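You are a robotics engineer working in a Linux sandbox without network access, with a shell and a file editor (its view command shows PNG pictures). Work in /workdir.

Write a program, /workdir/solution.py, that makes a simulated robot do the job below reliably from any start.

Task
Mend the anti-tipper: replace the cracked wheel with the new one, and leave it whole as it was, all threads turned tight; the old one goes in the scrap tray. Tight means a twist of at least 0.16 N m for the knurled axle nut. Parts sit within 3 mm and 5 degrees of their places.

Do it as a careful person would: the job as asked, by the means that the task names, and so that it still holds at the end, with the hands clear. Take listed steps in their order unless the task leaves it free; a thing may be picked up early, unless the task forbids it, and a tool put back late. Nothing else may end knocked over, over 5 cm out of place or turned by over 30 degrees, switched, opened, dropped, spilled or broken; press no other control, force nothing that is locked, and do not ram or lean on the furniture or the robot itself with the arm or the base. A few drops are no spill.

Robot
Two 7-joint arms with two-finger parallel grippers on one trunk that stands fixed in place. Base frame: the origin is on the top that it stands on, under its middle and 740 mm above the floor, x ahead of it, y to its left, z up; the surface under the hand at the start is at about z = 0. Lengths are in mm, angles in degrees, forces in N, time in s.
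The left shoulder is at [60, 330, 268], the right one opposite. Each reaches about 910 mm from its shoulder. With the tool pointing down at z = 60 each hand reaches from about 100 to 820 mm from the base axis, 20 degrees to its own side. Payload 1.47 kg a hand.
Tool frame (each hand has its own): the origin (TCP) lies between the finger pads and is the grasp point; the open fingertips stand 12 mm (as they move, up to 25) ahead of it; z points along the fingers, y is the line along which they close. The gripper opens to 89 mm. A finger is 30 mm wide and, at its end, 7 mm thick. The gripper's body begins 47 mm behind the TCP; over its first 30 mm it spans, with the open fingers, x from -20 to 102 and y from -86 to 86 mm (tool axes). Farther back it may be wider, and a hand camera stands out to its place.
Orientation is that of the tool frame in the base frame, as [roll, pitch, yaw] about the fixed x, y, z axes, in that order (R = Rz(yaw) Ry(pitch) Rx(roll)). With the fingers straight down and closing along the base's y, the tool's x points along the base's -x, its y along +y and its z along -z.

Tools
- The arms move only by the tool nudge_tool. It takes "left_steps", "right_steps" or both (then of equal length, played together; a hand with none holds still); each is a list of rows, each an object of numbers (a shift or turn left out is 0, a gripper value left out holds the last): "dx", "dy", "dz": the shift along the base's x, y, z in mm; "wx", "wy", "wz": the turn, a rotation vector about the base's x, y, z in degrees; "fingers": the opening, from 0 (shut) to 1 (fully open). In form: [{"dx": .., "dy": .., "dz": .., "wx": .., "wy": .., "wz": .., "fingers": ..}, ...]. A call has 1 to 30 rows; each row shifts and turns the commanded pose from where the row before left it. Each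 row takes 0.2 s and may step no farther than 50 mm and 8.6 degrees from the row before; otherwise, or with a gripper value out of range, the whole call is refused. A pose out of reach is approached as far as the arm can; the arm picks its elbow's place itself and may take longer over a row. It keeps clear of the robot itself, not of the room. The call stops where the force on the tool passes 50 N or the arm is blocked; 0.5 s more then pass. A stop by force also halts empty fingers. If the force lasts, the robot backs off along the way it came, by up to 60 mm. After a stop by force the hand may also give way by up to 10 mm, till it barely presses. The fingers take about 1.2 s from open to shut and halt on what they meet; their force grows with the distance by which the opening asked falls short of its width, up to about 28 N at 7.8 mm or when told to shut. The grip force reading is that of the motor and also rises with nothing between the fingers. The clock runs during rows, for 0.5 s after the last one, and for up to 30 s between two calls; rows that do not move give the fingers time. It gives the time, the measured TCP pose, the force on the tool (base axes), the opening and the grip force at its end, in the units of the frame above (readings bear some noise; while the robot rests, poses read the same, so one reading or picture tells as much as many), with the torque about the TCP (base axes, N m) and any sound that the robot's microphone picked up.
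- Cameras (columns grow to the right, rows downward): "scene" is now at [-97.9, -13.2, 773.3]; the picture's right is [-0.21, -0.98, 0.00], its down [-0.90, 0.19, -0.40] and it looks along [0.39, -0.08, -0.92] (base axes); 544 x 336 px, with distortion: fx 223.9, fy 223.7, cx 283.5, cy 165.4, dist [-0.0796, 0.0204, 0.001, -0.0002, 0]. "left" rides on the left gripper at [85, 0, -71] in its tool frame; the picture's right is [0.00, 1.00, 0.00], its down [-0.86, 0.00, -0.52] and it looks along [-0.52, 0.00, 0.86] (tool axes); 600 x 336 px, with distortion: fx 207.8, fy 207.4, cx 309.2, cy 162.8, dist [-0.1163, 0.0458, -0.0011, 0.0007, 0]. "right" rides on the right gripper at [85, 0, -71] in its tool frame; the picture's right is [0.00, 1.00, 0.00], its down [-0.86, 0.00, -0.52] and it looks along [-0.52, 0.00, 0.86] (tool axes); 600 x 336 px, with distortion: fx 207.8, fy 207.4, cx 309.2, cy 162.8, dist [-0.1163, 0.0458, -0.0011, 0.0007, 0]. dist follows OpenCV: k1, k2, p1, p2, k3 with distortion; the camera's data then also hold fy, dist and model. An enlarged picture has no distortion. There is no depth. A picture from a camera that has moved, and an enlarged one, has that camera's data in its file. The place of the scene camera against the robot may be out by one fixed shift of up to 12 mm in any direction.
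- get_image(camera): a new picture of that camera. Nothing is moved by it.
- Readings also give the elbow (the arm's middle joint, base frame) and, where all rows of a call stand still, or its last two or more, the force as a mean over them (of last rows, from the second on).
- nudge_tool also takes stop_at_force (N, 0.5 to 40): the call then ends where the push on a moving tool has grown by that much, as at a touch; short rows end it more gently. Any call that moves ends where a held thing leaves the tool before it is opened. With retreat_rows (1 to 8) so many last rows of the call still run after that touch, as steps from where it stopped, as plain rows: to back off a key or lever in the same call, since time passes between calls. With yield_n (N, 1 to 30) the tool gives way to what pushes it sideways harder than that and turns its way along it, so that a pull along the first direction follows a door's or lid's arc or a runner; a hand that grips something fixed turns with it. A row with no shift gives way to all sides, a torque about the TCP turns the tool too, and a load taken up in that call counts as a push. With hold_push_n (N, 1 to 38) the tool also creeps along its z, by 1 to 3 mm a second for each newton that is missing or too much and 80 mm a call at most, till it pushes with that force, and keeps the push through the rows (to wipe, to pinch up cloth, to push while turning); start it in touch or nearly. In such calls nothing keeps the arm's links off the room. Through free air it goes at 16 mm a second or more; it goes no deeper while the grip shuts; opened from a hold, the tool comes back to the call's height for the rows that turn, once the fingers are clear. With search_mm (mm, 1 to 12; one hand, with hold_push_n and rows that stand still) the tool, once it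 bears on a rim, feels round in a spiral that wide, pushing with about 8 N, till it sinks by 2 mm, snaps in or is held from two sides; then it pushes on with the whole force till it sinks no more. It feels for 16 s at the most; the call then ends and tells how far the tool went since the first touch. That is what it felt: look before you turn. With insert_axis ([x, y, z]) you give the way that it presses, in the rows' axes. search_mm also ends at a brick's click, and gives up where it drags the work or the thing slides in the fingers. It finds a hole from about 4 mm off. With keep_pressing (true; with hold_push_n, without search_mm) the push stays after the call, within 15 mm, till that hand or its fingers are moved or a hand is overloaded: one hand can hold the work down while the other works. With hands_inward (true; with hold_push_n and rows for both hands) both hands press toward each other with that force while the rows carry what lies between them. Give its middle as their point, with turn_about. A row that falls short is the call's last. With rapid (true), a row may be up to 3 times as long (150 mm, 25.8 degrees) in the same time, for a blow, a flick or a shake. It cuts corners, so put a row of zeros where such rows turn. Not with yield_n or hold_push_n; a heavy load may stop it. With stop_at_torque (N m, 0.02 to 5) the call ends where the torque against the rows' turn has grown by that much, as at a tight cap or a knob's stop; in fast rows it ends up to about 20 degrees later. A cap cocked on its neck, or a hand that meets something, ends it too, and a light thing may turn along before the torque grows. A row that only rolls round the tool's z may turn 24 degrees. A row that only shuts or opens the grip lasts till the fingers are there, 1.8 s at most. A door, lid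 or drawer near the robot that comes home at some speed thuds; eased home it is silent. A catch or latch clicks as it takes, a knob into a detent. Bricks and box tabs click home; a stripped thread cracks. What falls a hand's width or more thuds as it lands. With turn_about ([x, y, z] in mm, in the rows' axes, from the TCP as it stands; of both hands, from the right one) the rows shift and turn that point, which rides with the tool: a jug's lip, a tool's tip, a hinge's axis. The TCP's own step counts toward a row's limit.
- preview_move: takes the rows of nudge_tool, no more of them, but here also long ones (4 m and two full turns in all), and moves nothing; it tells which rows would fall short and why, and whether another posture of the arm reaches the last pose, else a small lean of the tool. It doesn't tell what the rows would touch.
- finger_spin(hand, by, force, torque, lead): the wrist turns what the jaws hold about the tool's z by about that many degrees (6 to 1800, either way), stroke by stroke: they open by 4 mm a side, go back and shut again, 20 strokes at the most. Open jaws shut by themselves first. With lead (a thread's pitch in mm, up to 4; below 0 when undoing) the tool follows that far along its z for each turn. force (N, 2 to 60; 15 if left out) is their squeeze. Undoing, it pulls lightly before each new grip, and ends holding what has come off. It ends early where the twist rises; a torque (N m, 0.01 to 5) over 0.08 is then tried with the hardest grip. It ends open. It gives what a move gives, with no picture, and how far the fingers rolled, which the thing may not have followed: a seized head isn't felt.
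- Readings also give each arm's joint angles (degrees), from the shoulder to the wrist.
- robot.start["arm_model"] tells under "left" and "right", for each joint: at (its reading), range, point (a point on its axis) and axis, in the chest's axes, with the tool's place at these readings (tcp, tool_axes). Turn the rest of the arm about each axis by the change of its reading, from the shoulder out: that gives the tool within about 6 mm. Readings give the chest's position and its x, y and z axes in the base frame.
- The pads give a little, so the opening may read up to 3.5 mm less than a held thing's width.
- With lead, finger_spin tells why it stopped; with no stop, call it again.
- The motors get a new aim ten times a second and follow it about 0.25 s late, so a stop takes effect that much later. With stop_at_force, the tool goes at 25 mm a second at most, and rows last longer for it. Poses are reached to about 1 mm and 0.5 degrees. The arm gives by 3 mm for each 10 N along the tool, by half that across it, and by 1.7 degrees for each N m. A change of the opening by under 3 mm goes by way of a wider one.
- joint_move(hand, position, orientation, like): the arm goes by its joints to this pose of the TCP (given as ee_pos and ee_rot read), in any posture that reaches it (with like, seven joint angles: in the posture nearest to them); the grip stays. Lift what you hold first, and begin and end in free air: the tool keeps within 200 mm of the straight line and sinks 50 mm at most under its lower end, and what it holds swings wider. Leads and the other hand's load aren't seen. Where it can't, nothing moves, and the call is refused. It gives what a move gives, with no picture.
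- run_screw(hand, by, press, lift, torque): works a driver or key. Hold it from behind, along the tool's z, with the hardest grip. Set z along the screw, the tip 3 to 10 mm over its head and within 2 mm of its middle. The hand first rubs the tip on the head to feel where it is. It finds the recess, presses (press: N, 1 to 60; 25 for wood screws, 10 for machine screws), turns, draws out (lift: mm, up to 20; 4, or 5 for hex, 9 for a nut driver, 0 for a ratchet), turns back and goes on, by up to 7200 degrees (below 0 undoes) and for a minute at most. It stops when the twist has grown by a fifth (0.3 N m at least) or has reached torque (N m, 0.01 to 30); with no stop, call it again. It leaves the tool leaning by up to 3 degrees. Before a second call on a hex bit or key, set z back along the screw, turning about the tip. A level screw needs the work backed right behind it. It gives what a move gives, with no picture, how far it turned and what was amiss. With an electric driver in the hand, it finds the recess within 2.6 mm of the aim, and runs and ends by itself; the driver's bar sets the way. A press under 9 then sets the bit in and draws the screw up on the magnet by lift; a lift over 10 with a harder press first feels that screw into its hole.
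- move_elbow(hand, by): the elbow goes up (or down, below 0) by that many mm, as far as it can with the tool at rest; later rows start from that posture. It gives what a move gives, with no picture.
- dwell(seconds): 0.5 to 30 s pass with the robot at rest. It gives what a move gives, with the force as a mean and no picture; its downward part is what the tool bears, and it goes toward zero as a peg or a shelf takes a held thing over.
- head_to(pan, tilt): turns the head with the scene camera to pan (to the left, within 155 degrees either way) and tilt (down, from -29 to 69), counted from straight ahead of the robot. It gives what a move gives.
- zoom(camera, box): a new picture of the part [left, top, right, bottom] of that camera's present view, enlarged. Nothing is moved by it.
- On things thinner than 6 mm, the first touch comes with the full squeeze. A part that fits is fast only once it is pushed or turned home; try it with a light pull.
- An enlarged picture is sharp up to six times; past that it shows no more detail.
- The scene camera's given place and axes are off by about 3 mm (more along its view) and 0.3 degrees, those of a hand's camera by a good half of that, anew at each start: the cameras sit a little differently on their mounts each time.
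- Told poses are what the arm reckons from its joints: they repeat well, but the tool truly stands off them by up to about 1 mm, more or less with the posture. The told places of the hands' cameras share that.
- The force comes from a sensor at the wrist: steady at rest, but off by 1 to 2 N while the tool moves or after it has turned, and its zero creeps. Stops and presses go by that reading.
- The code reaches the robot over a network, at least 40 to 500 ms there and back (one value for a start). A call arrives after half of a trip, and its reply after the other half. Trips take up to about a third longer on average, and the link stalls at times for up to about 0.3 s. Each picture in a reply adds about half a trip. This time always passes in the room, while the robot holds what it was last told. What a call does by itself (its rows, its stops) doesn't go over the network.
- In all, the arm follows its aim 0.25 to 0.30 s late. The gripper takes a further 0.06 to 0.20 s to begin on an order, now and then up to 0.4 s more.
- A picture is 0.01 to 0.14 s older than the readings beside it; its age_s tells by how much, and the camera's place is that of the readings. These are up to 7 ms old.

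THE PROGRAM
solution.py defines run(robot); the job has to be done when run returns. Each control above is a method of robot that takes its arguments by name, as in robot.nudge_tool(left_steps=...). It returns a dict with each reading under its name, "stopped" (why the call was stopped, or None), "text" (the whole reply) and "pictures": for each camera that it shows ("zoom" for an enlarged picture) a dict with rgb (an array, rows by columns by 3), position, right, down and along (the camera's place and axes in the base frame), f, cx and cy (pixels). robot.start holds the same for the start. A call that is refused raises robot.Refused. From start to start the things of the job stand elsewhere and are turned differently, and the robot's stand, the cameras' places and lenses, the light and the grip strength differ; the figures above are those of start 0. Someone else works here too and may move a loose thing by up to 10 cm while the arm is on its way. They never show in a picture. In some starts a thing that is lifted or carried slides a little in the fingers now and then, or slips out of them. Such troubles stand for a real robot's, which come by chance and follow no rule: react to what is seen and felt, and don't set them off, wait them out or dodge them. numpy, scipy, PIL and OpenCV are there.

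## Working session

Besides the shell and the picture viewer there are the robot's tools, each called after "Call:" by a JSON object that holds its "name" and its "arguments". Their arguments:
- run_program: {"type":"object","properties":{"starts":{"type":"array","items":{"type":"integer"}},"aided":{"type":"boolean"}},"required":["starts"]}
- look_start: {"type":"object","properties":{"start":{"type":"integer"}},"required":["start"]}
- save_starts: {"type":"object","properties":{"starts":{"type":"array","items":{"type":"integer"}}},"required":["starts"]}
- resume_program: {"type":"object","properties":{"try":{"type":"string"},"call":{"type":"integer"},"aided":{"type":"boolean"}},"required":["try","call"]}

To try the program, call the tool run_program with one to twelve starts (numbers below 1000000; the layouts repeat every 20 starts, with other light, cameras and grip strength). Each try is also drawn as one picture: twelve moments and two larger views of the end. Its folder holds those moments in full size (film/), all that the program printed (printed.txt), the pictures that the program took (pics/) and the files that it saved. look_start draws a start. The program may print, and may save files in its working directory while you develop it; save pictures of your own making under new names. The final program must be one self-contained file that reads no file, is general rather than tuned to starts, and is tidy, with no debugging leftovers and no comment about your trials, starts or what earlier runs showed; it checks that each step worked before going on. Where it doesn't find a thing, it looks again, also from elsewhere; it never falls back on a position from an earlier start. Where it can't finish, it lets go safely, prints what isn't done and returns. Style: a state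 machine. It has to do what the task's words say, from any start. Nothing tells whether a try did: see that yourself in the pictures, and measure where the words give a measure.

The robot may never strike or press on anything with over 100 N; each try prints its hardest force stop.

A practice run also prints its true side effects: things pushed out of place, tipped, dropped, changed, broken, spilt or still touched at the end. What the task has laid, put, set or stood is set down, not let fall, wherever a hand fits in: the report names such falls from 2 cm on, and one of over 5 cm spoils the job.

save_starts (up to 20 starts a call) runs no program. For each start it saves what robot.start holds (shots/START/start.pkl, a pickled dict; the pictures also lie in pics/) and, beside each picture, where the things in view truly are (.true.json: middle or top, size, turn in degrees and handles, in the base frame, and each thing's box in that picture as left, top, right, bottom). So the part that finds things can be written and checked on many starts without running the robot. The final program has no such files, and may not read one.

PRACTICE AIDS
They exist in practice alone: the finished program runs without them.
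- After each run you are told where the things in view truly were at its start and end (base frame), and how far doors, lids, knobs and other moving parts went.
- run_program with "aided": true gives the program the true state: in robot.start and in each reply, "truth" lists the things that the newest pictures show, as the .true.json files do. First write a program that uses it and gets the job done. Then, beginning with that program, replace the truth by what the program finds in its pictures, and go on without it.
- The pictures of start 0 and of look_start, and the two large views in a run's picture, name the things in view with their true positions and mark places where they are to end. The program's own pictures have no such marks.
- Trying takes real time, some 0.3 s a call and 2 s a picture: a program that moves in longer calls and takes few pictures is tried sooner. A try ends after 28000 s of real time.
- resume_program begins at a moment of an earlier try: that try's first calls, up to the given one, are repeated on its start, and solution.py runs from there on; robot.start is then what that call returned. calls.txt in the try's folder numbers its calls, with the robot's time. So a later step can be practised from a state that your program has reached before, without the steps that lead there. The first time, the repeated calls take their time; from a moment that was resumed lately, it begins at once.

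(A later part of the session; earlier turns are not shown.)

```bash
cd /workdir && cat src/d_job.py
```

```text
# ---------------------------------------------------------------------------- the job

SURE_MATCH = 0.85       # ends the search for a lying part
GOOD_MATCH = 0.7        # for a part that may be anywhere
FAIR_MATCH = 0.58       # for a part in the one place where it is looked for
POOR_MATCH = 0.3        # for a part that the fingers may hide
ATTEMPTS = 12
WORK_CENTRE, WORK_REACH = np.array([200.0, 20.0, 0.0]), np.array([230.0, 340.0, 0.0])


class State(Enum):
    SURVEY = 'find the work'
    CAP_OFF = 'take off the cap'
    NUT_OFF = 'take off the nut'
    SCRAP = 'lay the cracked wheel in the scrap tray'
    WHEEL_ON = 'put on the new wheel'
    NUT_ON = 'put on the nut'
    TIGHTEN = 'tighten the nut'
    CAP_ON = 'put on the cap'
    CHECK = 'check the finished work'
    DONE = 'nothing'


class Job:
    def __init__(self, robot):
        self.robot = robot
        self.arms = [Arm(robot, 'left'), Arm(robot, 'right')]
        self.scene = Camera(robot, 'scene')
        self.axle = self.tray = self.room = None
        self.mounted = [OLD_WHEEL, NUT, CAP]
        self.scrapped = False   # whether the cracked wheel has been laid down in the tray
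        self.last_seen = {NEW_WHEEL: WORK_CENTRE}
        self.first_view = self.view = None      # the scene camera's
        self.earlier = {}       # for each part, the scene camera's views from before it was last lifted
        self.setbacks = 0       # in the present state

    # ------------------------------------------------------------------ looking

    def survey(self):
        """Move the hands out of the scene camera's way and map the table."""
        for arm in self.arms:
            arm.go_home()
        self.view = self.scene.close_up(self.scene.wide(), WORK_CENTRE, WORK_REACH)
        self.tray = spot_tray(self.view, WORK_CENTRE, 360) or self.tray
        if self.axle is not None:
            self.room = Room(self.axle, self.tray, self.mounted)
            for part in sorted(self.last_seen, key=lambda part: -part.radius):
                if part not in self.mounted and not self.holder(part):
                    for centre in self.candidates(self.view, part, WORK_CENTRE, 420)[:1]:
                        self.room.lying[part] = Place(centre, UP)
            self.room.map(self.view)
        return self.view

    def views(self):
        """Views of the table, for as long as more are asked for: from the head, then from each hand."""
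        yield self.survey()
        for y in (360, 120, -60):
            for arm in self.arms:
                self.park_others(arm)
                arm.go(*arm.ways_over(np.r_[320, arm.side * y, 320, 0, 0, 0])[0])
                yield arm.look()

    def candidates(self, view, part, centre, half):
        """Where the part may be lying, the likeliest first."""
        earlier = self.earlier.get(part, ()) if view is self.view else ()
        found = [(score, self.room.landing(part, view.position, place))
                 for score, place in spot(view, part, centre, half, part.half, earlier)]
        found.sort(key=lambda pair: (300 + np.linalg.norm((pair[1] - self.last_seen[part])[:2])) / pair[0])
        return [place for _, place in found if np.linalg.norm(place[:2] - self.axle) > 12]

    def see_lying(self, arm, part, centre):
        """The exact place of the part if it lies at or near `centre`, or None."""
        wide = arm.look()
        self.room.carve(wide)
        best = Place(centre, UP)
        for guess in [centre, *self.candidates(wide, part, centre, 120)[:2]]:
            if best.match < SURE_MATCH:
                view = arm.camera.close_up(wide, guess, 1.3 * part.radius + 8)
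                place = fit_resting(view, part, guess, self.room.floor(part, guess))
                best = max(best, place, key=lambda place: place.match)
        if best.match < GOOD_MATCH:
            return None
        self.last_seen[part] = best.centre
        self.room.enter(part, best)
        return best

    def see_on_axle(self, arm, part):
        """The part's exact place on the axle, at whatever height, or None."""
        view = arm.look(at_height(arm.axle, part.seat + 5), part.radius + 6)
        places = [fit(view, [part], Place(at_height(arm.axle, z), UP), (0.5, 0.5, 8, 2, 2, 0.1))
                  for z in np.arange(part.seat, STUD_TOP + part.half, 10)]
        places = [place for place in places if place.match > FAIR_MATCH and place.centre[2] > part.seat - 4
                  and np.linalg.norm(place.centre[:2] - arm.axle) < 3]
        return max(places, key=lambda place: place.match, default=None)

    def see_held(self, arm):
        """The exact place of the part in the fingers, or None; a part that has slid gets its hold set right."""
        part, pose = arm.load.part, arm.pose
        centre, axes = to_base(pose, arm.load.centre), orientation(pose).as_matrix()
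        view = arm.look(centre, part.radius + 8)
        swivels = Rotation.from_rotvec([side * tilt * axes[:, 1] for tilt in part.tilts for side in (1, -1)], True)
        place = max((fit(view, [part], Place(centre, axis), (5, 0.5, 3, 2, 10, 2), axes) for axis in swivels.apply(UP)),
                    key=lambda place: place.support)
        if place.match < FAIR_MATCH:
            return None
        if place.tilt > 4 or np.linalg.norm(place.centre - centre) > 4:
            arm.load = arm.load.as_seen(place, pose)
        return place

    def calibrate(self, arm):
        """Look at the axle from two opposite sides; that tells both its place and the camera's error."""
        sightings = []
        for side in (-90, 90):
            self.travel([Option(3 * abs(turn), np.r_[self.axle, TRAVEL_Z, 0, 0, side + turn], Hold.square(CAP))
                         for turn in range(-30, 31, 15)], [arm])
            wide = arm.look()
            rough = spot(wide, OLD_WHEEL, self.axle, 40, OLD_WHEEL.seat)
            if not rough:
                raise Setback('the axle is not where it was seen')
            view = arm.camera.close_up(wide, rough[0][1] + 10 * UP, 36)
            place = fit(view, self.mounted, Place(rough[0][1], UP), (8, 8, 4, 0.3, 0.3, 0.1))
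            if place.match < GOOD_MATCH:
                raise Setback('the wheel, nut and cap do not show clearly')
            sightings.append((place.centre, arm.camera.carrier))
        terms = np.vstack([np.hstack([np.eye(3)[:, :2], carrier]) for _, carrier in sightings])
        values = np.concatenate([centre - OLD_WHEEL.seat * UP for centre, _ in sightings])
        answer = np.linalg.lstsq(terms, values, rcond=None)[0]
        arm.axle, arm.camera.error = answer[:2], arm.camera.error + answer[2:]

    # ------------------------------------------------------------------ planning

    def holder(self, part):
        return next((arm for arm in self.arms if arm.load and arm.load.part is part), None)

    def park_others(self, arm):
        for other in self.arms:
            if other is not arm:
                other.go_home()

    def crowding(self, pose, hold):
        """The cost of what stands near the hand in this pose."""
        points = to_base(pose, hand_points(hold.width, hold.opening))
        clear = np.sort(self.room.clearance(points, hold.part, to_base(pose, hold.centre)))[:12]
        return np.mean(np.clip(10 - clear, 0, 40) ** 2) / 12 + 20 * (clear[0] < 2) + 1000 * (points[:, 2].min() < 0.5)

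    def route(self, arm, goal, hold):
        """A way over the pose from which the hand can get down to it, or None."""
        def brushes(way):
            poses = [pose for a, b in zip(way, way[1:]) for pose in poses_between(a, b, 40, 20) if pose[2] < HIGH_Z]
            return any(self.crowding(pose, hold) > 20 for pose in poses)
        return next((way for way in sorted(arm.ways_over(goal), key=brushes) if arm.reaches([*way, goal])), None)

    def plan(self, options, arms):
        """Of the options and the arms, the best pair that is in reach; and the way there."""
        options = [Option(cost + self.crowding(pose, hold), pose, hold) for cost, pose, hold in options]
        for _ in range(25):
            arm, best = min(((arm, arm.choose(options)) for arm in arms), key=lambda pair: pair[1].cost)
            if best.cost > 500:
                break
            self.park_others(arm)
            arm.rise()
            way = self.route(arm, best.pose, best.hold)
            if way:
                return arm, best, way
            arm.failed.append(best.pose)
        raise Setback(f'no hand can reach the place for the {best.hold.part.name}')

    def travel(self, options, arms):
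        """Bring the best arm over the best option's pose; returns the arm, the pose and the hold."""
        arm, (_, goal, hold), way = self.plan(options, arms)
        with arm.trying(goal):
            arm.go(*way)
        return arm, goal, hold

    def over_axle(self, hold, arms):
        """Bring one of the arms over the axle, headed so that it can work there with this hold."""
        seat = at_height(self.axle, hold.part.seat)
        arm, *_ = self.travel([Option(0, hold.pose(seat, hold.lean, heading), hold) for heading in HEADINGS], arms)
        arm.go(shifted(arm.aim, at_height(arm.axle - self.axle, 0)))
        return arm

    def tray_spots(self):
        along = turn_2d(self.tray.yaw)[:, 0]
        return [(abs(shift) / 18, at_height(self.tray.centre + shift * along, TRAY_FLOOR)) for shift in (0, 18, -18)]

    # ------------------------------------------------------------------ handling

    def close_in(self, arm, part):
        """From over the axle, bring the open fingers round the part there."""
        arm.open(part.opening)
        place = self.see_on_axle(arm, part)
        if place is None:
            arm.failed.append(with_z(arm.aim, part.seat + part.depth))
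            raise Setback(f'the {part.name} does not show on the axle')
        arm.ease_to(np.r_[arm.axle, place.centre[2] + part.depth, 0, 0, arm.aim[5]])
        return place

    def reach_for(self, part, spots):
        """Bring over the axle the arm that can best take the part from there to one of the spots."""
        hold = Hold.square(part)
        return self.over_axle(hold, [self.plan(hold.settings(spots), self.arms)[0]])

    def take(self, arm, hold):
        arm.grip(hold)
        self.earlier[hold.part] = self.first_view, self.view

    def lift_off(self, arm, part):
        self.take(arm, Hold.square(part))
        arm.go(with_z(arm.aim, STUD_TOP + part.half + part.depth + 8), step=4, stop_at_force=20)
        self.mounted.remove(part)
        self.last_seen[part] = arm.pose[:3]
        arm.rise()

    def find_lying(self, part):
        """Look for a loose part till a hand's camera sees it closely."""
        tried = []
        for view in self.views():
            for centre in self.candidates(view, part, WORK_CENTRE, 420)[:3]:
                if all(np.linalg.norm(centre - other) > 20 for other in tried):
                    tried.append(centre)
                    with suppress(Setback):
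                        arm, goal, _ = self.travel(grasps(part, Place(centre, UP), Grip.ACROSS), self.arms)
                        arm.open(part.opening)
                        place = self.see_lying(arm, part, centre)
                        if place:
                            return place
                        arm.failed.append(goal)
        raise Setback(f'the {part.name} does not show anywhere in reach')

    def come_at(self, part, reluctance):
        """Bring the fingers round a lying part or onto it, following it if it is moved."""
        place = self.find_lying(part)
        for _ in range(5):
            arm, goal, hold = self.travel(ways_to_take(part, place, reluctance), self.arms)
            arm.open(max(hold.opening, part.opening))
            planned, place = place, self.see_lying(arm, part, place.centre)
            if place is None:
                arm.failed.append(goal)
                raise Setback(f'the {part.name} is no longer where it was seen')
            goal = shifted(goal, place.centre - planned.centre)
            if place.is_near(planned) and arm.reaches([goal]):
                arm.open(hold.opening)
                with arm.trying(goal):
                    arm.ease_to(shifted(goal, (2 * part.stand(place.tilt) + 10) * UP))
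                view = arm.look(place.centre, part.radius + 8)
                if fit(view, [part], place, (2, 2, 0.5, 2, 2, 2)).match > POOR_MATCH:
                    arm.ease_to(goal)
                    return arm, hold, place
        raise Setback(f'the {part.name} keeps moving')

    def pick_up(self, part):
        """Take a lying part across its diameter; one that is hemmed in is first brought into the open."""
        for reluctance in (14 - 4 * self.setbacks, 14, 14, np.inf):
            arm, hold, place = self.come_at(part, reluctance)
            if hold.grip is Grip.TOP:
                arm.drag(self.room.way_out(part, place))
                continue
            self.take(arm, hold.as_seen(place, arm.aim))
            arm.rise()
            if hold.grip is Grip.FACES:
                self.set_aside(arm)
            else:
                break
        return arm

    def set_down(self, arm, goal):
        """Lower the load till it bears at about this pose, and let go."""
        part = arm.load.part
        self.last_seen[part] = goal[:3]
        arm.ease_to(with_z(goal, goal[2] + 14))
        if arm.move(with_z(goal, goal[2] - 10), step=1.2, stop_at_force=3):
            arm.failed.append(goal)
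            raise Setback(f'nothing bears the {part.name}')
        arm.open(arm.load.opening)
        arm.rise()

    def set_aside(self, arm):
        """Set the load down on a bare part of the table, as near to upright as the hand can turn it."""
        part = arm.load.part
        _, goal, hold = self.travel(arm.load.settings(self.room.free_spots()), [arm])
        below = square_grid(to_base(goal, hold.centre), part.radius + 8, 2.0)
        if goal[4] > -30 and arm.look().kinds(below, 0)['table'].mean() < 0.5:
            arm.failed.append(goal)
            raise Setback(f'the place for the {part.name} is not bare')
        self.set_down(arm, goal)

    def fetch(self, part):
        """Bring the part over the axle, upright and firmly held; returns the arm and the part's place."""
        for _ in range(6):
            arm = self.holder(part)
            if arm:
                self.survey()
            else:
                arm = self.pick_up(part)
            if -45 <= arm.load.lean <= 35 and arm.load.overhang(arm.load.lean) < part.half:
                self.over_axle(arm.load, [arm])
                place = self.see_held(arm)
                if place and place.tilt < 4 and -4 < part.half - arm.load.overhang(arm.load.lean) < part.half + 4:
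                    return arm, place
            self.set_aside(arm)
        raise Setback(f'the {part.name} does not sit square in the fingers')

    def put_on(self, part, height):
        """Set the part on the axle with its middle at `height`, and look that it is there."""
        if part in self.mounted:
            arm = self.over_axle(Hold.square(part), self.arms)
            below = self.close_in(arm, part).centre[2] - arm.aim[2]
            arm.grip(Hold.square(part))
        else:
            arm, place = self.fetch(part)
            below = place.centre[2] - arm.pose[2]
            mouth = place.centre - part.half * place.axis
            arm.go(np.r_[arm.pose[:2] + arm.axle - mouth[:2], arm.aim[2:]])
        arm.move(with_z(arm.aim, height - below), step=3, stop_at_force=3)
        for _ in range(3):
            arm.nudge([{'dz': 0.0}] * 10, hold_push_n=part.push, search_mm=4, insert_axis=[0, 0, -1])
            arm.aim = arm.pose
            if arm.pose[2] + below < height + 2.5:
                break
        else:
            raise Setback(f'the {part.name} does not go down on the axle')
        arm.open(part.opening)
        if abs(arm.aim[4]) > 15:
            self.over_axle(Hold.square(part), [arm])
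        place = self.see_on_axle(arm, part)
        if place is None or place.centre[2] > height + 1.3 or place.tilt > 5:
            raise Setback(f'the {part.name} does not sit in its place')
        if part not in self.mounted:
            self.mounted.append(part)

    def is_on_axle(self, part):
        """Look for the part on the axle, from a second side if it does not show from the first."""
        for _ in range(2):
            arm = self.over_axle(Hold.square(part), self.arms)
            if self.see_on_axle(arm, part):
                return True
            arm.failed.append(with_z(arm.aim, part.seat + part.depth))
        del arm.failed[-1]
        return False

    def recover(self, part):
        """After a setback: free the hands, and find out whether the part in work is on the axle."""
        for arm in self.arms:
            arm.lift_clear()
        if part and not (part is OLD_WHEEL and NEW_WHEEL in self.mounted):
            there = not self.holder(part) and self.is_on_axle(part)
            self.mounted[:] = [other for other in self.mounted if other is not part] + [part] * there
            self.last_seen.setdefault(part, at_height(self.axle, 0))

    # ------------------------------------------------------------------ the states

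    def find_work(self):
        self.robot.head_to(pan=0, tilt=67)
        for view in self.views():
            found = spot(view, OLD_WHEEL, WORK_CENTRE, 400, OLD_WHEEL.seat)
            if found:
                break
        else:
            raise Setback('the cracked wheel does not show')
        self.axle = found[0][1][:2]
        view = self.survey()
        for arm in self.arms:
            self.calibrate(arm)
        self.axle = np.mean([arm.axle for arm in self.arms], 0)
        for _, place in spot(view, OLD_WHEEL, self.axle, 30, OLD_WHEEL.seat)[:1]:
            self.scene.error[:2] += place[:2] - self.axle
        self.first_view = self.survey()
        return State.CAP_OFF

    def take_off_cap(self):
        self.survey()
        if CAP in self.mounted:
            arm = self.reach_for(CAP, self.room.free_spots())
            self.close_in(arm, CAP)
            self.lift_off(arm, CAP)
        if self.holder(CAP):
            self.set_aside(self.holder(CAP))
        return State.NUT_OFF

    def take_off_nut(self):
        self.survey()
        if NUT in self.mounted:
            arm = self.reach_for(NUT, self.room.free_spots())
            for _ in range(8):
                self.close_in(arm, NUT)
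                if 'come off' in arm.spin(-720, force=60):
                    break
            else:
                raise Setback('the nut does not come off')
            self.lift_off(arm, NUT)
        if self.holder(NUT):
            self.set_aside(self.holder(NUT))
        return State.SCRAP

    def scrap_wheel(self):
        self.tray = next(filter(None, (spot_tray(view, WORK_CENTRE, 360) for view in self.views())), None)
        if self.tray is None:
            raise Setback('the scrap tray does not show')
        self.room.tray = self.tray
        if self.scrapped and self.wheel_in_tray():
            return State.CHECK if CAP in self.mounted else State.WHEEL_ON
        if OLD_WHEEL in self.mounted:
            arm = self.reach_for(OLD_WHEEL, self.tray_spots())
            self.close_in(arm, OLD_WHEEL)
            self.lift_off(arm, OLD_WHEEL)
        self.scrapped = self.wheel_in_tray()
        arm = self.holder(OLD_WHEEL) or self.pick_up(OLD_WHEEL)
        for _ in range(4):
            _, goal, _ = self.travel(arm.load.settings(self.tray_spots()), [arm])
            planned = self.tray
            self.tray = self.room.tray = spot_tray(arm.look(), planned.centre, 120) or planned
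            shift = at_height(self.tray.centre - planned.centre, 0)
            if (np.linalg.norm(shift) < 6 and abs(near_angle(2 * (self.tray.yaw - planned.yaw), 0)) < 20
                    and arm.reaches([shifted(goal, shift)])):
                self.set_down(arm, shifted(goal, shift))
                self.scrapped = True
                return State.SCRAP
        raise Setback('the scrap tray keeps moving')

    def wheel_in_tray(self):
        place = self.room.lying.get(OLD_WHEEL)
        return place is not None and self.tray.beyond(place.centre) < 6 - OLD_WHEEL.radius

    def put_on_wheel(self):
        self.put_on(NEW_WHEEL, NEW_WHEEL.seat)
        return State.NUT_ON

    def put_on_nut(self):
        self.put_on(NUT, NUT.seat + THREAD_LENGTH)
        return State.TIGHTEN

    def tighten_nut(self):
        if NUT not in self.mounted:
            return State.NUT_ON
        hold = Hold.square(NUT)
        arm = self.over_axle(hold, [min(self.arms, key=lambda arm: np.linalg.norm(arm.aim[:2] - self.axle))])
        for _ in range(8):
            self.close_in(arm, NUT)
            if 'twist' in arm.spin(720, force=30, torque=0.25):
                break
        if self.close_in(arm, NUT).centre[2] > NUT.seat + 1.3:
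            arm.spin(-360, force=60)
            raise Setback('the nut does not run down its thread')
        self.over_axle(hold, [arm])
        self.close_in(arm, NUT)
        idle = arm.twist()
        arm.grip(hold)
        peak = idle
        for _ in range(10):
            arm.move(arm.aim - [0, 0, 0, 0, 0, 4])
            peak = max(peak, arm.twist())
        arm.open(NUT.opening)
        twist = peak - max(idle, arm.twist())
        if twist < TIGHT + 0.03:
            raise Setback(f'the nut took only {twist:.2f} N m')
        print(f'The nut is tight: {twist:.2f} N m.')
        return State.CAP_ON

    def put_on_cap(self):
        self.put_on(CAP, CAP.seat)
        return State.CHECK

    def check(self):
        self.survey()
        if not self.wheel_in_tray():
            return State.SCRAP
        if CAP not in self.mounted:
            return State.CAP_ON
        arm = self.over_axle(Hold.square(CAP), self.arms)
        seat = at_height(arm.axle, NEW_WHEEL.seat)
        place = fit(arm.look(seat + 10 * UP, 36), [NEW_WHEEL, NUT, CAP], Place(seat, UP), (1, 1, 3, 2, 2, 0.1))
        arm.go_home()
        if place.match < FAIR_MATCH or np.linalg.norm(place.centre - seat) > 3 or place.tilt > 5:
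            raise Setback('the wheel, nut and cap do not show in their places')
        return State.DONE

    def run(self):
        steps = {State.SURVEY: (self.find_work, None),
                 State.CAP_OFF: (self.take_off_cap, CAP),
                 State.NUT_OFF: (self.take_off_nut, NUT),
                 State.SCRAP: (self.scrap_wheel, OLD_WHEEL),
                 State.WHEEL_ON: (self.put_on_wheel, NEW_WHEEL),
                 State.NUT_ON: (self.put_on_nut, NUT),
                 State.TIGHTEN: (self.tighten_nut, NUT),
                 State.CAP_ON: (self.put_on_cap, CAP),
                 State.CHECK: (self.check, CAP)}
        visits = dict.fromkeys(steps, 0)
        state = State.SURVEY
        while state is not State.DONE and visits[state] < ATTEMPTS:
            visits[state] += 1
            step, part = steps[state]
            try:
                if self.setbacks:
                    self.recover(part)
                state, self.setbacks = step(), 0
                for arm in self.arms:
                    arm.failed.clear()
            except (Setback, self.robot.Refused) as trouble:
                print(f'While trying to {state.value}: {trouble}.')
                self.setbacks += 1
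        if state is State.DONE:
            print('The anti-tipper is mended.')
        else:
            self.give_up(list(steps)[list(steps).index(state):])

    def give_up(self, left_over):
        """Set down what the hands hold, move them clear, and tell what is left to do."""
        for arm in self.arms * 3:
            try:
                arm.lift_clear()
                if arm.load:
                    self.set_aside(arm)
                arm.go_home()
            except (Setback, self.robot.Refused) as trouble:
                print(f'While moving clear: {trouble}.')
        print('Not done:', '; '.join(state.value for state in left_over))


def run(robot):
    Job(robot).run()
```

```bash
cd /workdir && cat src/z_dev.py dev/chaos.py; ls runs/033_start8; tail -30 runs/033_start8/printed.txt; ls dev
```

```text
# ---- development only: logging against the truth
import json as _json, traceback as _tb, pickle as _pk
_LOG=open('log.txt','w',buffering=1); _REC=[]
_NAMES={'cracked wheel':'cracked wheel','new wheel':'new wheel','axle nut':'knurled axle nut','axle cap':'axle cap'}
np.set_printoptions(precision=1,suppress=True,linewidth=200)
_STD=('ee_pos','ee_rot','ft_force','wrist_torque','opening','gripper_force','joint angles','elbow')
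class _Proxy:
    def __init__(s,r): s._r=r; s.n=0; s.t=0; s.truth={}; s.start=r.start; s.Refused=r.Refused; s.pv=0; s.pic=-1; s.job=None; s.quiet=0
    def __getattr__(s,name):
        f=getattr(s._r,name)
        def call(**k):
            s.n+=1
            r=f(**k)
            if name=='preview_move': s.pv+=1; return r
            s.t=r.get('time',s.t)
            if name in('get_image','zoom'):
                s.pic+=1; s.truth={}
                for t in r.get('truth',[]):
                    if 'centre' in t: s.truth[t['name']]=t
            else:
                ex=[l.replace('the force on the tool changed by as much as was asked; the commanded pose now lies on the row','TOUCH@@').split('@@')[0].replace('approached as far as the arm can: ','')[:170] for l in r['text'].split('\n') if l and not l.startswith(('left_','right_','chest','head','time','left joints allow','right joints allow','stops so far'))]
                h=k.get('hand') or ('left' if 'left_steps' in k else 'right')
                if ex or name!='nudge_tool': log(name,h,{a:b for a,b in k.items() if 'steps' not in a and a not in('hand','insert_axis','position','orientation','like')},r[h+'_ee_pos'],r[h+'_ee_rot'],'op',r[h+'_opening'],ex)
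            return r
        return call
def log(*a): print('%4d %6.1f'%(_P.n,_P.t),*a,file=_LOG)
def _true(part): return _P.truth.get(_NAMES[part.name])
def _show(tag,part,p):
    t=_true(part)
    if p is None: log('  ',tag,part.name,'NONE',t and (t['centre'],t['tilt']))
    else: log('  ',tag,part.name,p.centre,'tilt %.1f b %.0f m %.2f'%(p.tilt,p.bearing,p.match),*(('ERR',p.centre-t['centre'],'true tilt',t['tilt']) if t else ()))
def _rec(kind,view,stack,p,**k):
    _REC.append(dict(kind=kind,pic=_P.pic,stack=[q.name for q in stack],pos=view.position.tolist(),table=[float(x) for x in _P.table],centre=p.centre.tolist(),axis=p.axis.tolist(),match=p.match,true=_true(stack[0]),**k))
_fit=fit
def fit(view,stack,guess,slack,frame=np.eye(3)):
    p=_fit(view,stack,guess,slack,frame)
    if not _P.quiet: _rec('fit',view,stack,p,guess=guess.centre.tolist(),gaxis=guess.axis.tolist(),slack=list(slack),frame=frame.tolist())
    if len(stack)>1: _show('stack',stack[0],p)
    return p
_fr=fit_resting
def fit_resting(view,part,point,floor):
    _P.quiet=1; p=_fr(view,part,point,floor); _P.quiet=0
    _rec('rest',view,[part],p,point=point.tolist(),floor=floor); _show('rest',part,p); return p
_Vi=View.__init__
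def _vi(s,p,table,shift): _P.table=table; _Vi(s,p,table,shift)
View.__init__=_vi
def _wrap(name,after=None,cls=Job):
    f=getattr(cls,name)
    def g(s,*a,**k):
        if not after: log('>',name,*[getattr(x,'name',x) for x in a])
        r=f(s,*a,**k)
        if after: after(s,r,*a)
        return r
    setattr(cls,name,g)
def _pl(s,r,*a):
    c,p,h=r[1]
    log('   plan',h.part.name,r[0].name,p,'' if h.grip is Grip.ACROSS else h.grip.name,'x%d'%h.centre[0] if h.centre[0] else '','cost %.0f'%c,'previews',_P.pv,'clear %.0f'%s.room.clearance(to_base(p,hand_points(h.width,h.opening)),h.part,to_base(p,h.centre)).min()); _P.pv=0
_wrap('drag',lambda s,r,shift: log('   drag',shift,s.aim),Arm)
def _sv(s,r):
    t=_P.truth.get('scrap tray')
    log('   survey tray',s.tray and (s.tray.centre,s.tray.yaw),t and (t['centre'][:2],t['yaw']),*([(p.name[:8],pl.centre[:2].round().tolist(),_true(p) and (round(np.linalg.norm(pl.centre[:2]-_true(p)['centre'][:2])),_true(p)['tilt'])) for p,pl in s.room.lying.items()] if s.room else []))
    if s.room:
        for p in s.last_seen:
            if p not in s.room.lying and p not in s.mounted and not s.holder(p): log('   NOT SEEN',p.name,_true(p))
_wrap('plan',_pl); _wrap('survey',_sv); _wrap('calibrate',lambda s,r,arm: log('   calibrated',arm.name,arm.axle,arm.camera.error))
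_wrap('see_on_axle',lambda s,r,arm,part:_show('on axle',part,r)); _wrap('see_held',lambda s,r,arm:_show('held',arm.load.part,r))
_wrap('grip',lambda s,r,hold: log('   grip',s.name,hold.part.name,hold.centre,hold.lean,'op',s.read('opening'),'q',s.read('joint angles').round(),'elbow',s.read('elbow').round()),Arm)
for _n in 'find_work take_off_cap take_off_nut scrap_wheel put_on_wheel put_on_nut tighten_nut put_on_cap check recover pick_up set_aside'.split(): _wrap(_n)
def _si(s,*a): Exception.__init__(s,*a); log('SETBACK',*a)
Setback.__init__=_si
_st=spot_tray
def spot_tray(view,centre,half):
    r=_st(view,centre,half); t=_P.truth.get('scrap tray')
    if half<200: log('   tray',r,t and (t['centre'],t['yaw']))
    return r
def main(job): job.run()
def run(robot):
    global _P
    _P=_Proxy(robot)
    try: main(Job(_P))
    except Exception as e: log(_tb.format_exc()); print('CRASH',repr(e))
    finally: _json.dump(_REC,open('fits.json','w'))
import glob,re,sys,itertools
for d in sorted(glob.glob('/workdir/runs/%s*'%sys.argv[1])):
    out=[]; prev=''
    for l in open(d+'/log.txt'):
        n=l.split()[0] if l.split() else ''
        if ' plan ' in l: prev=l
        if 'CHAOS' in l:
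            m=re.search(r'drop (.*) from \[\s*(\S+)\s+(\S+)\s+(\S+).* to (.*)',l)
            out.append('\n  %s DROP %s z%s>%s'%(n,m[1].replace('axle ','').replace(' wheel',''),m[4].split('.')[0],re.sub(r'\.0|[ \[\(\)]','',m[5])))
        elif 'SETBACK' in l and 'left the fingers' not in l:
            t=l.split('SETBACK')[1].strip()
            for a,b in (('no longer','gone'),('anywhere','unseen'),('keeps moving','moving'),('held up','held'),('can reach','reach'),('missed','missed'),('nothing bears','nobear'),('not bare','notbare'),('caught','caught'),('sit square','square'),('not go down','stuck'),('not sit in','unseated'),('show on the axle','offaxle')):
                if a in t: t=b
            out.append(t)
        elif '  drag ' in l: out.append('DRAG')
        elif ' grip ' in l and 'FACES' in prev: out.append('FACES')
        elif '50 N' in l and 'limit' in l: out.append('50N!')
        elif 'Traceback' in l: out.append('CRASH')
    print(d[-7:],' '.join(k+('*%d'%len(g) if len(g)>1 else '') for k,g in ((k,list(g)) for k,g in itertools.groupby(out))))
calls.txt
film
film.png
fits.json
log.txt
pics
poses.json
printed.txt
solution.py
chaos.py
dry.py
ds.json
ds.py
e1.py
e10.py
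e11.py
e12.py
e13.py
e14.py
e2.py
e3.py
e4.py
e5.py
e6.py
e7.py
e8.py
e9.py
kin.py
last.sh
lg.sh
lib.py
mk.sh
mont.py
p1.py
p2.py
p3.py
p4.py
p5.py
p6.py
rect.py
sub.py
vt.py
```

```bash
cd /workdir && cat dev/p5.py; cat runs/033_start8/log.txt | cut -c1-200 | head -20; diff <(cat final.py src/z_dev.py dev/p6.py) solution.py && echo same
```

```text
# probe: pictures of the gripper from two sides
def main(job):
    r=job.robot; r.head_to(pan=0,tilt=60); job.arms[1].go_home(); job.arms[0].go_home(); arm=job.arms[0]; out=[]
    for op in (42,72):
      for X,Y in (([1,0,0],[0,0,1]),([0,0,1],[-1,0,0])):
        X=np.array(X,float); Z=np.array([0,-1.,0]); Y=np.cross(Z,X); R=np.column_stack([X,Y,Z])
        try: arm.reply=r.joint_move(hand='left',position=[230,-90,330],orientation=Rotation.from_matrix(R).as_euler('xyz',degrees=True).tolist())
        except r.Refused as e: print(e); continue
        arm.open(op); r.dwell(seconds=1); w=job.scene.wide(); job.scene.close_up(w,np.array([230,20,330.]),np.array([110,150,0]))
        out.append(dict(pos=arm.read('ee_pos').tolist(),rot=arm.read('ee_rot').tolist(),op=op))
    _json.dump(out,open('poses.json','w'))
   1    1.3 head_to right {'pan': 0, 'tilt': 60} [422.4, -189.6, 290.4] [180.0, 0.0, 180.0] op 88.7 []
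   6   14.8 joint_move left {} [229.6, -90.5, 329.5] [89.9, 0.0, -0.2] op 88.7 []
   8   18.0 dwell right {'seconds': 1} [299.1, -361.0, 349.2] [179.8, 0.0, 0.0] op 88.7 []
  11   20.6 joint_move left {} [229.6, -89.3, 329.7] [-66.7, -90.0, 156.8] op 41.5 []
  13   22.9 dwell right {'seconds': 1} [299.1, -361.0, 349.2] [179.8, 0.0, 0.0] op 88.7 []
  16   25.5 joint_move left {} [230.0, -89.8, 329.6] [90.0, 0.1, 0.0] op 41.5 []
  18   28.5 dwell right {'seconds': 1} [299.1, -361.0, 349.2] [179.8, 0.0, 0.0] op 88.7 []
  21   31.0 joint_move left {} [230.3, -90.1, 329.6] [147.9, -90.0, -57.9] op 71.6 []
  23   33.4 dwell right {'seconds': 1} [299.1, -361.1, 349.2] [179.8, 0.0, 0.0] op 88.7 []
same
```

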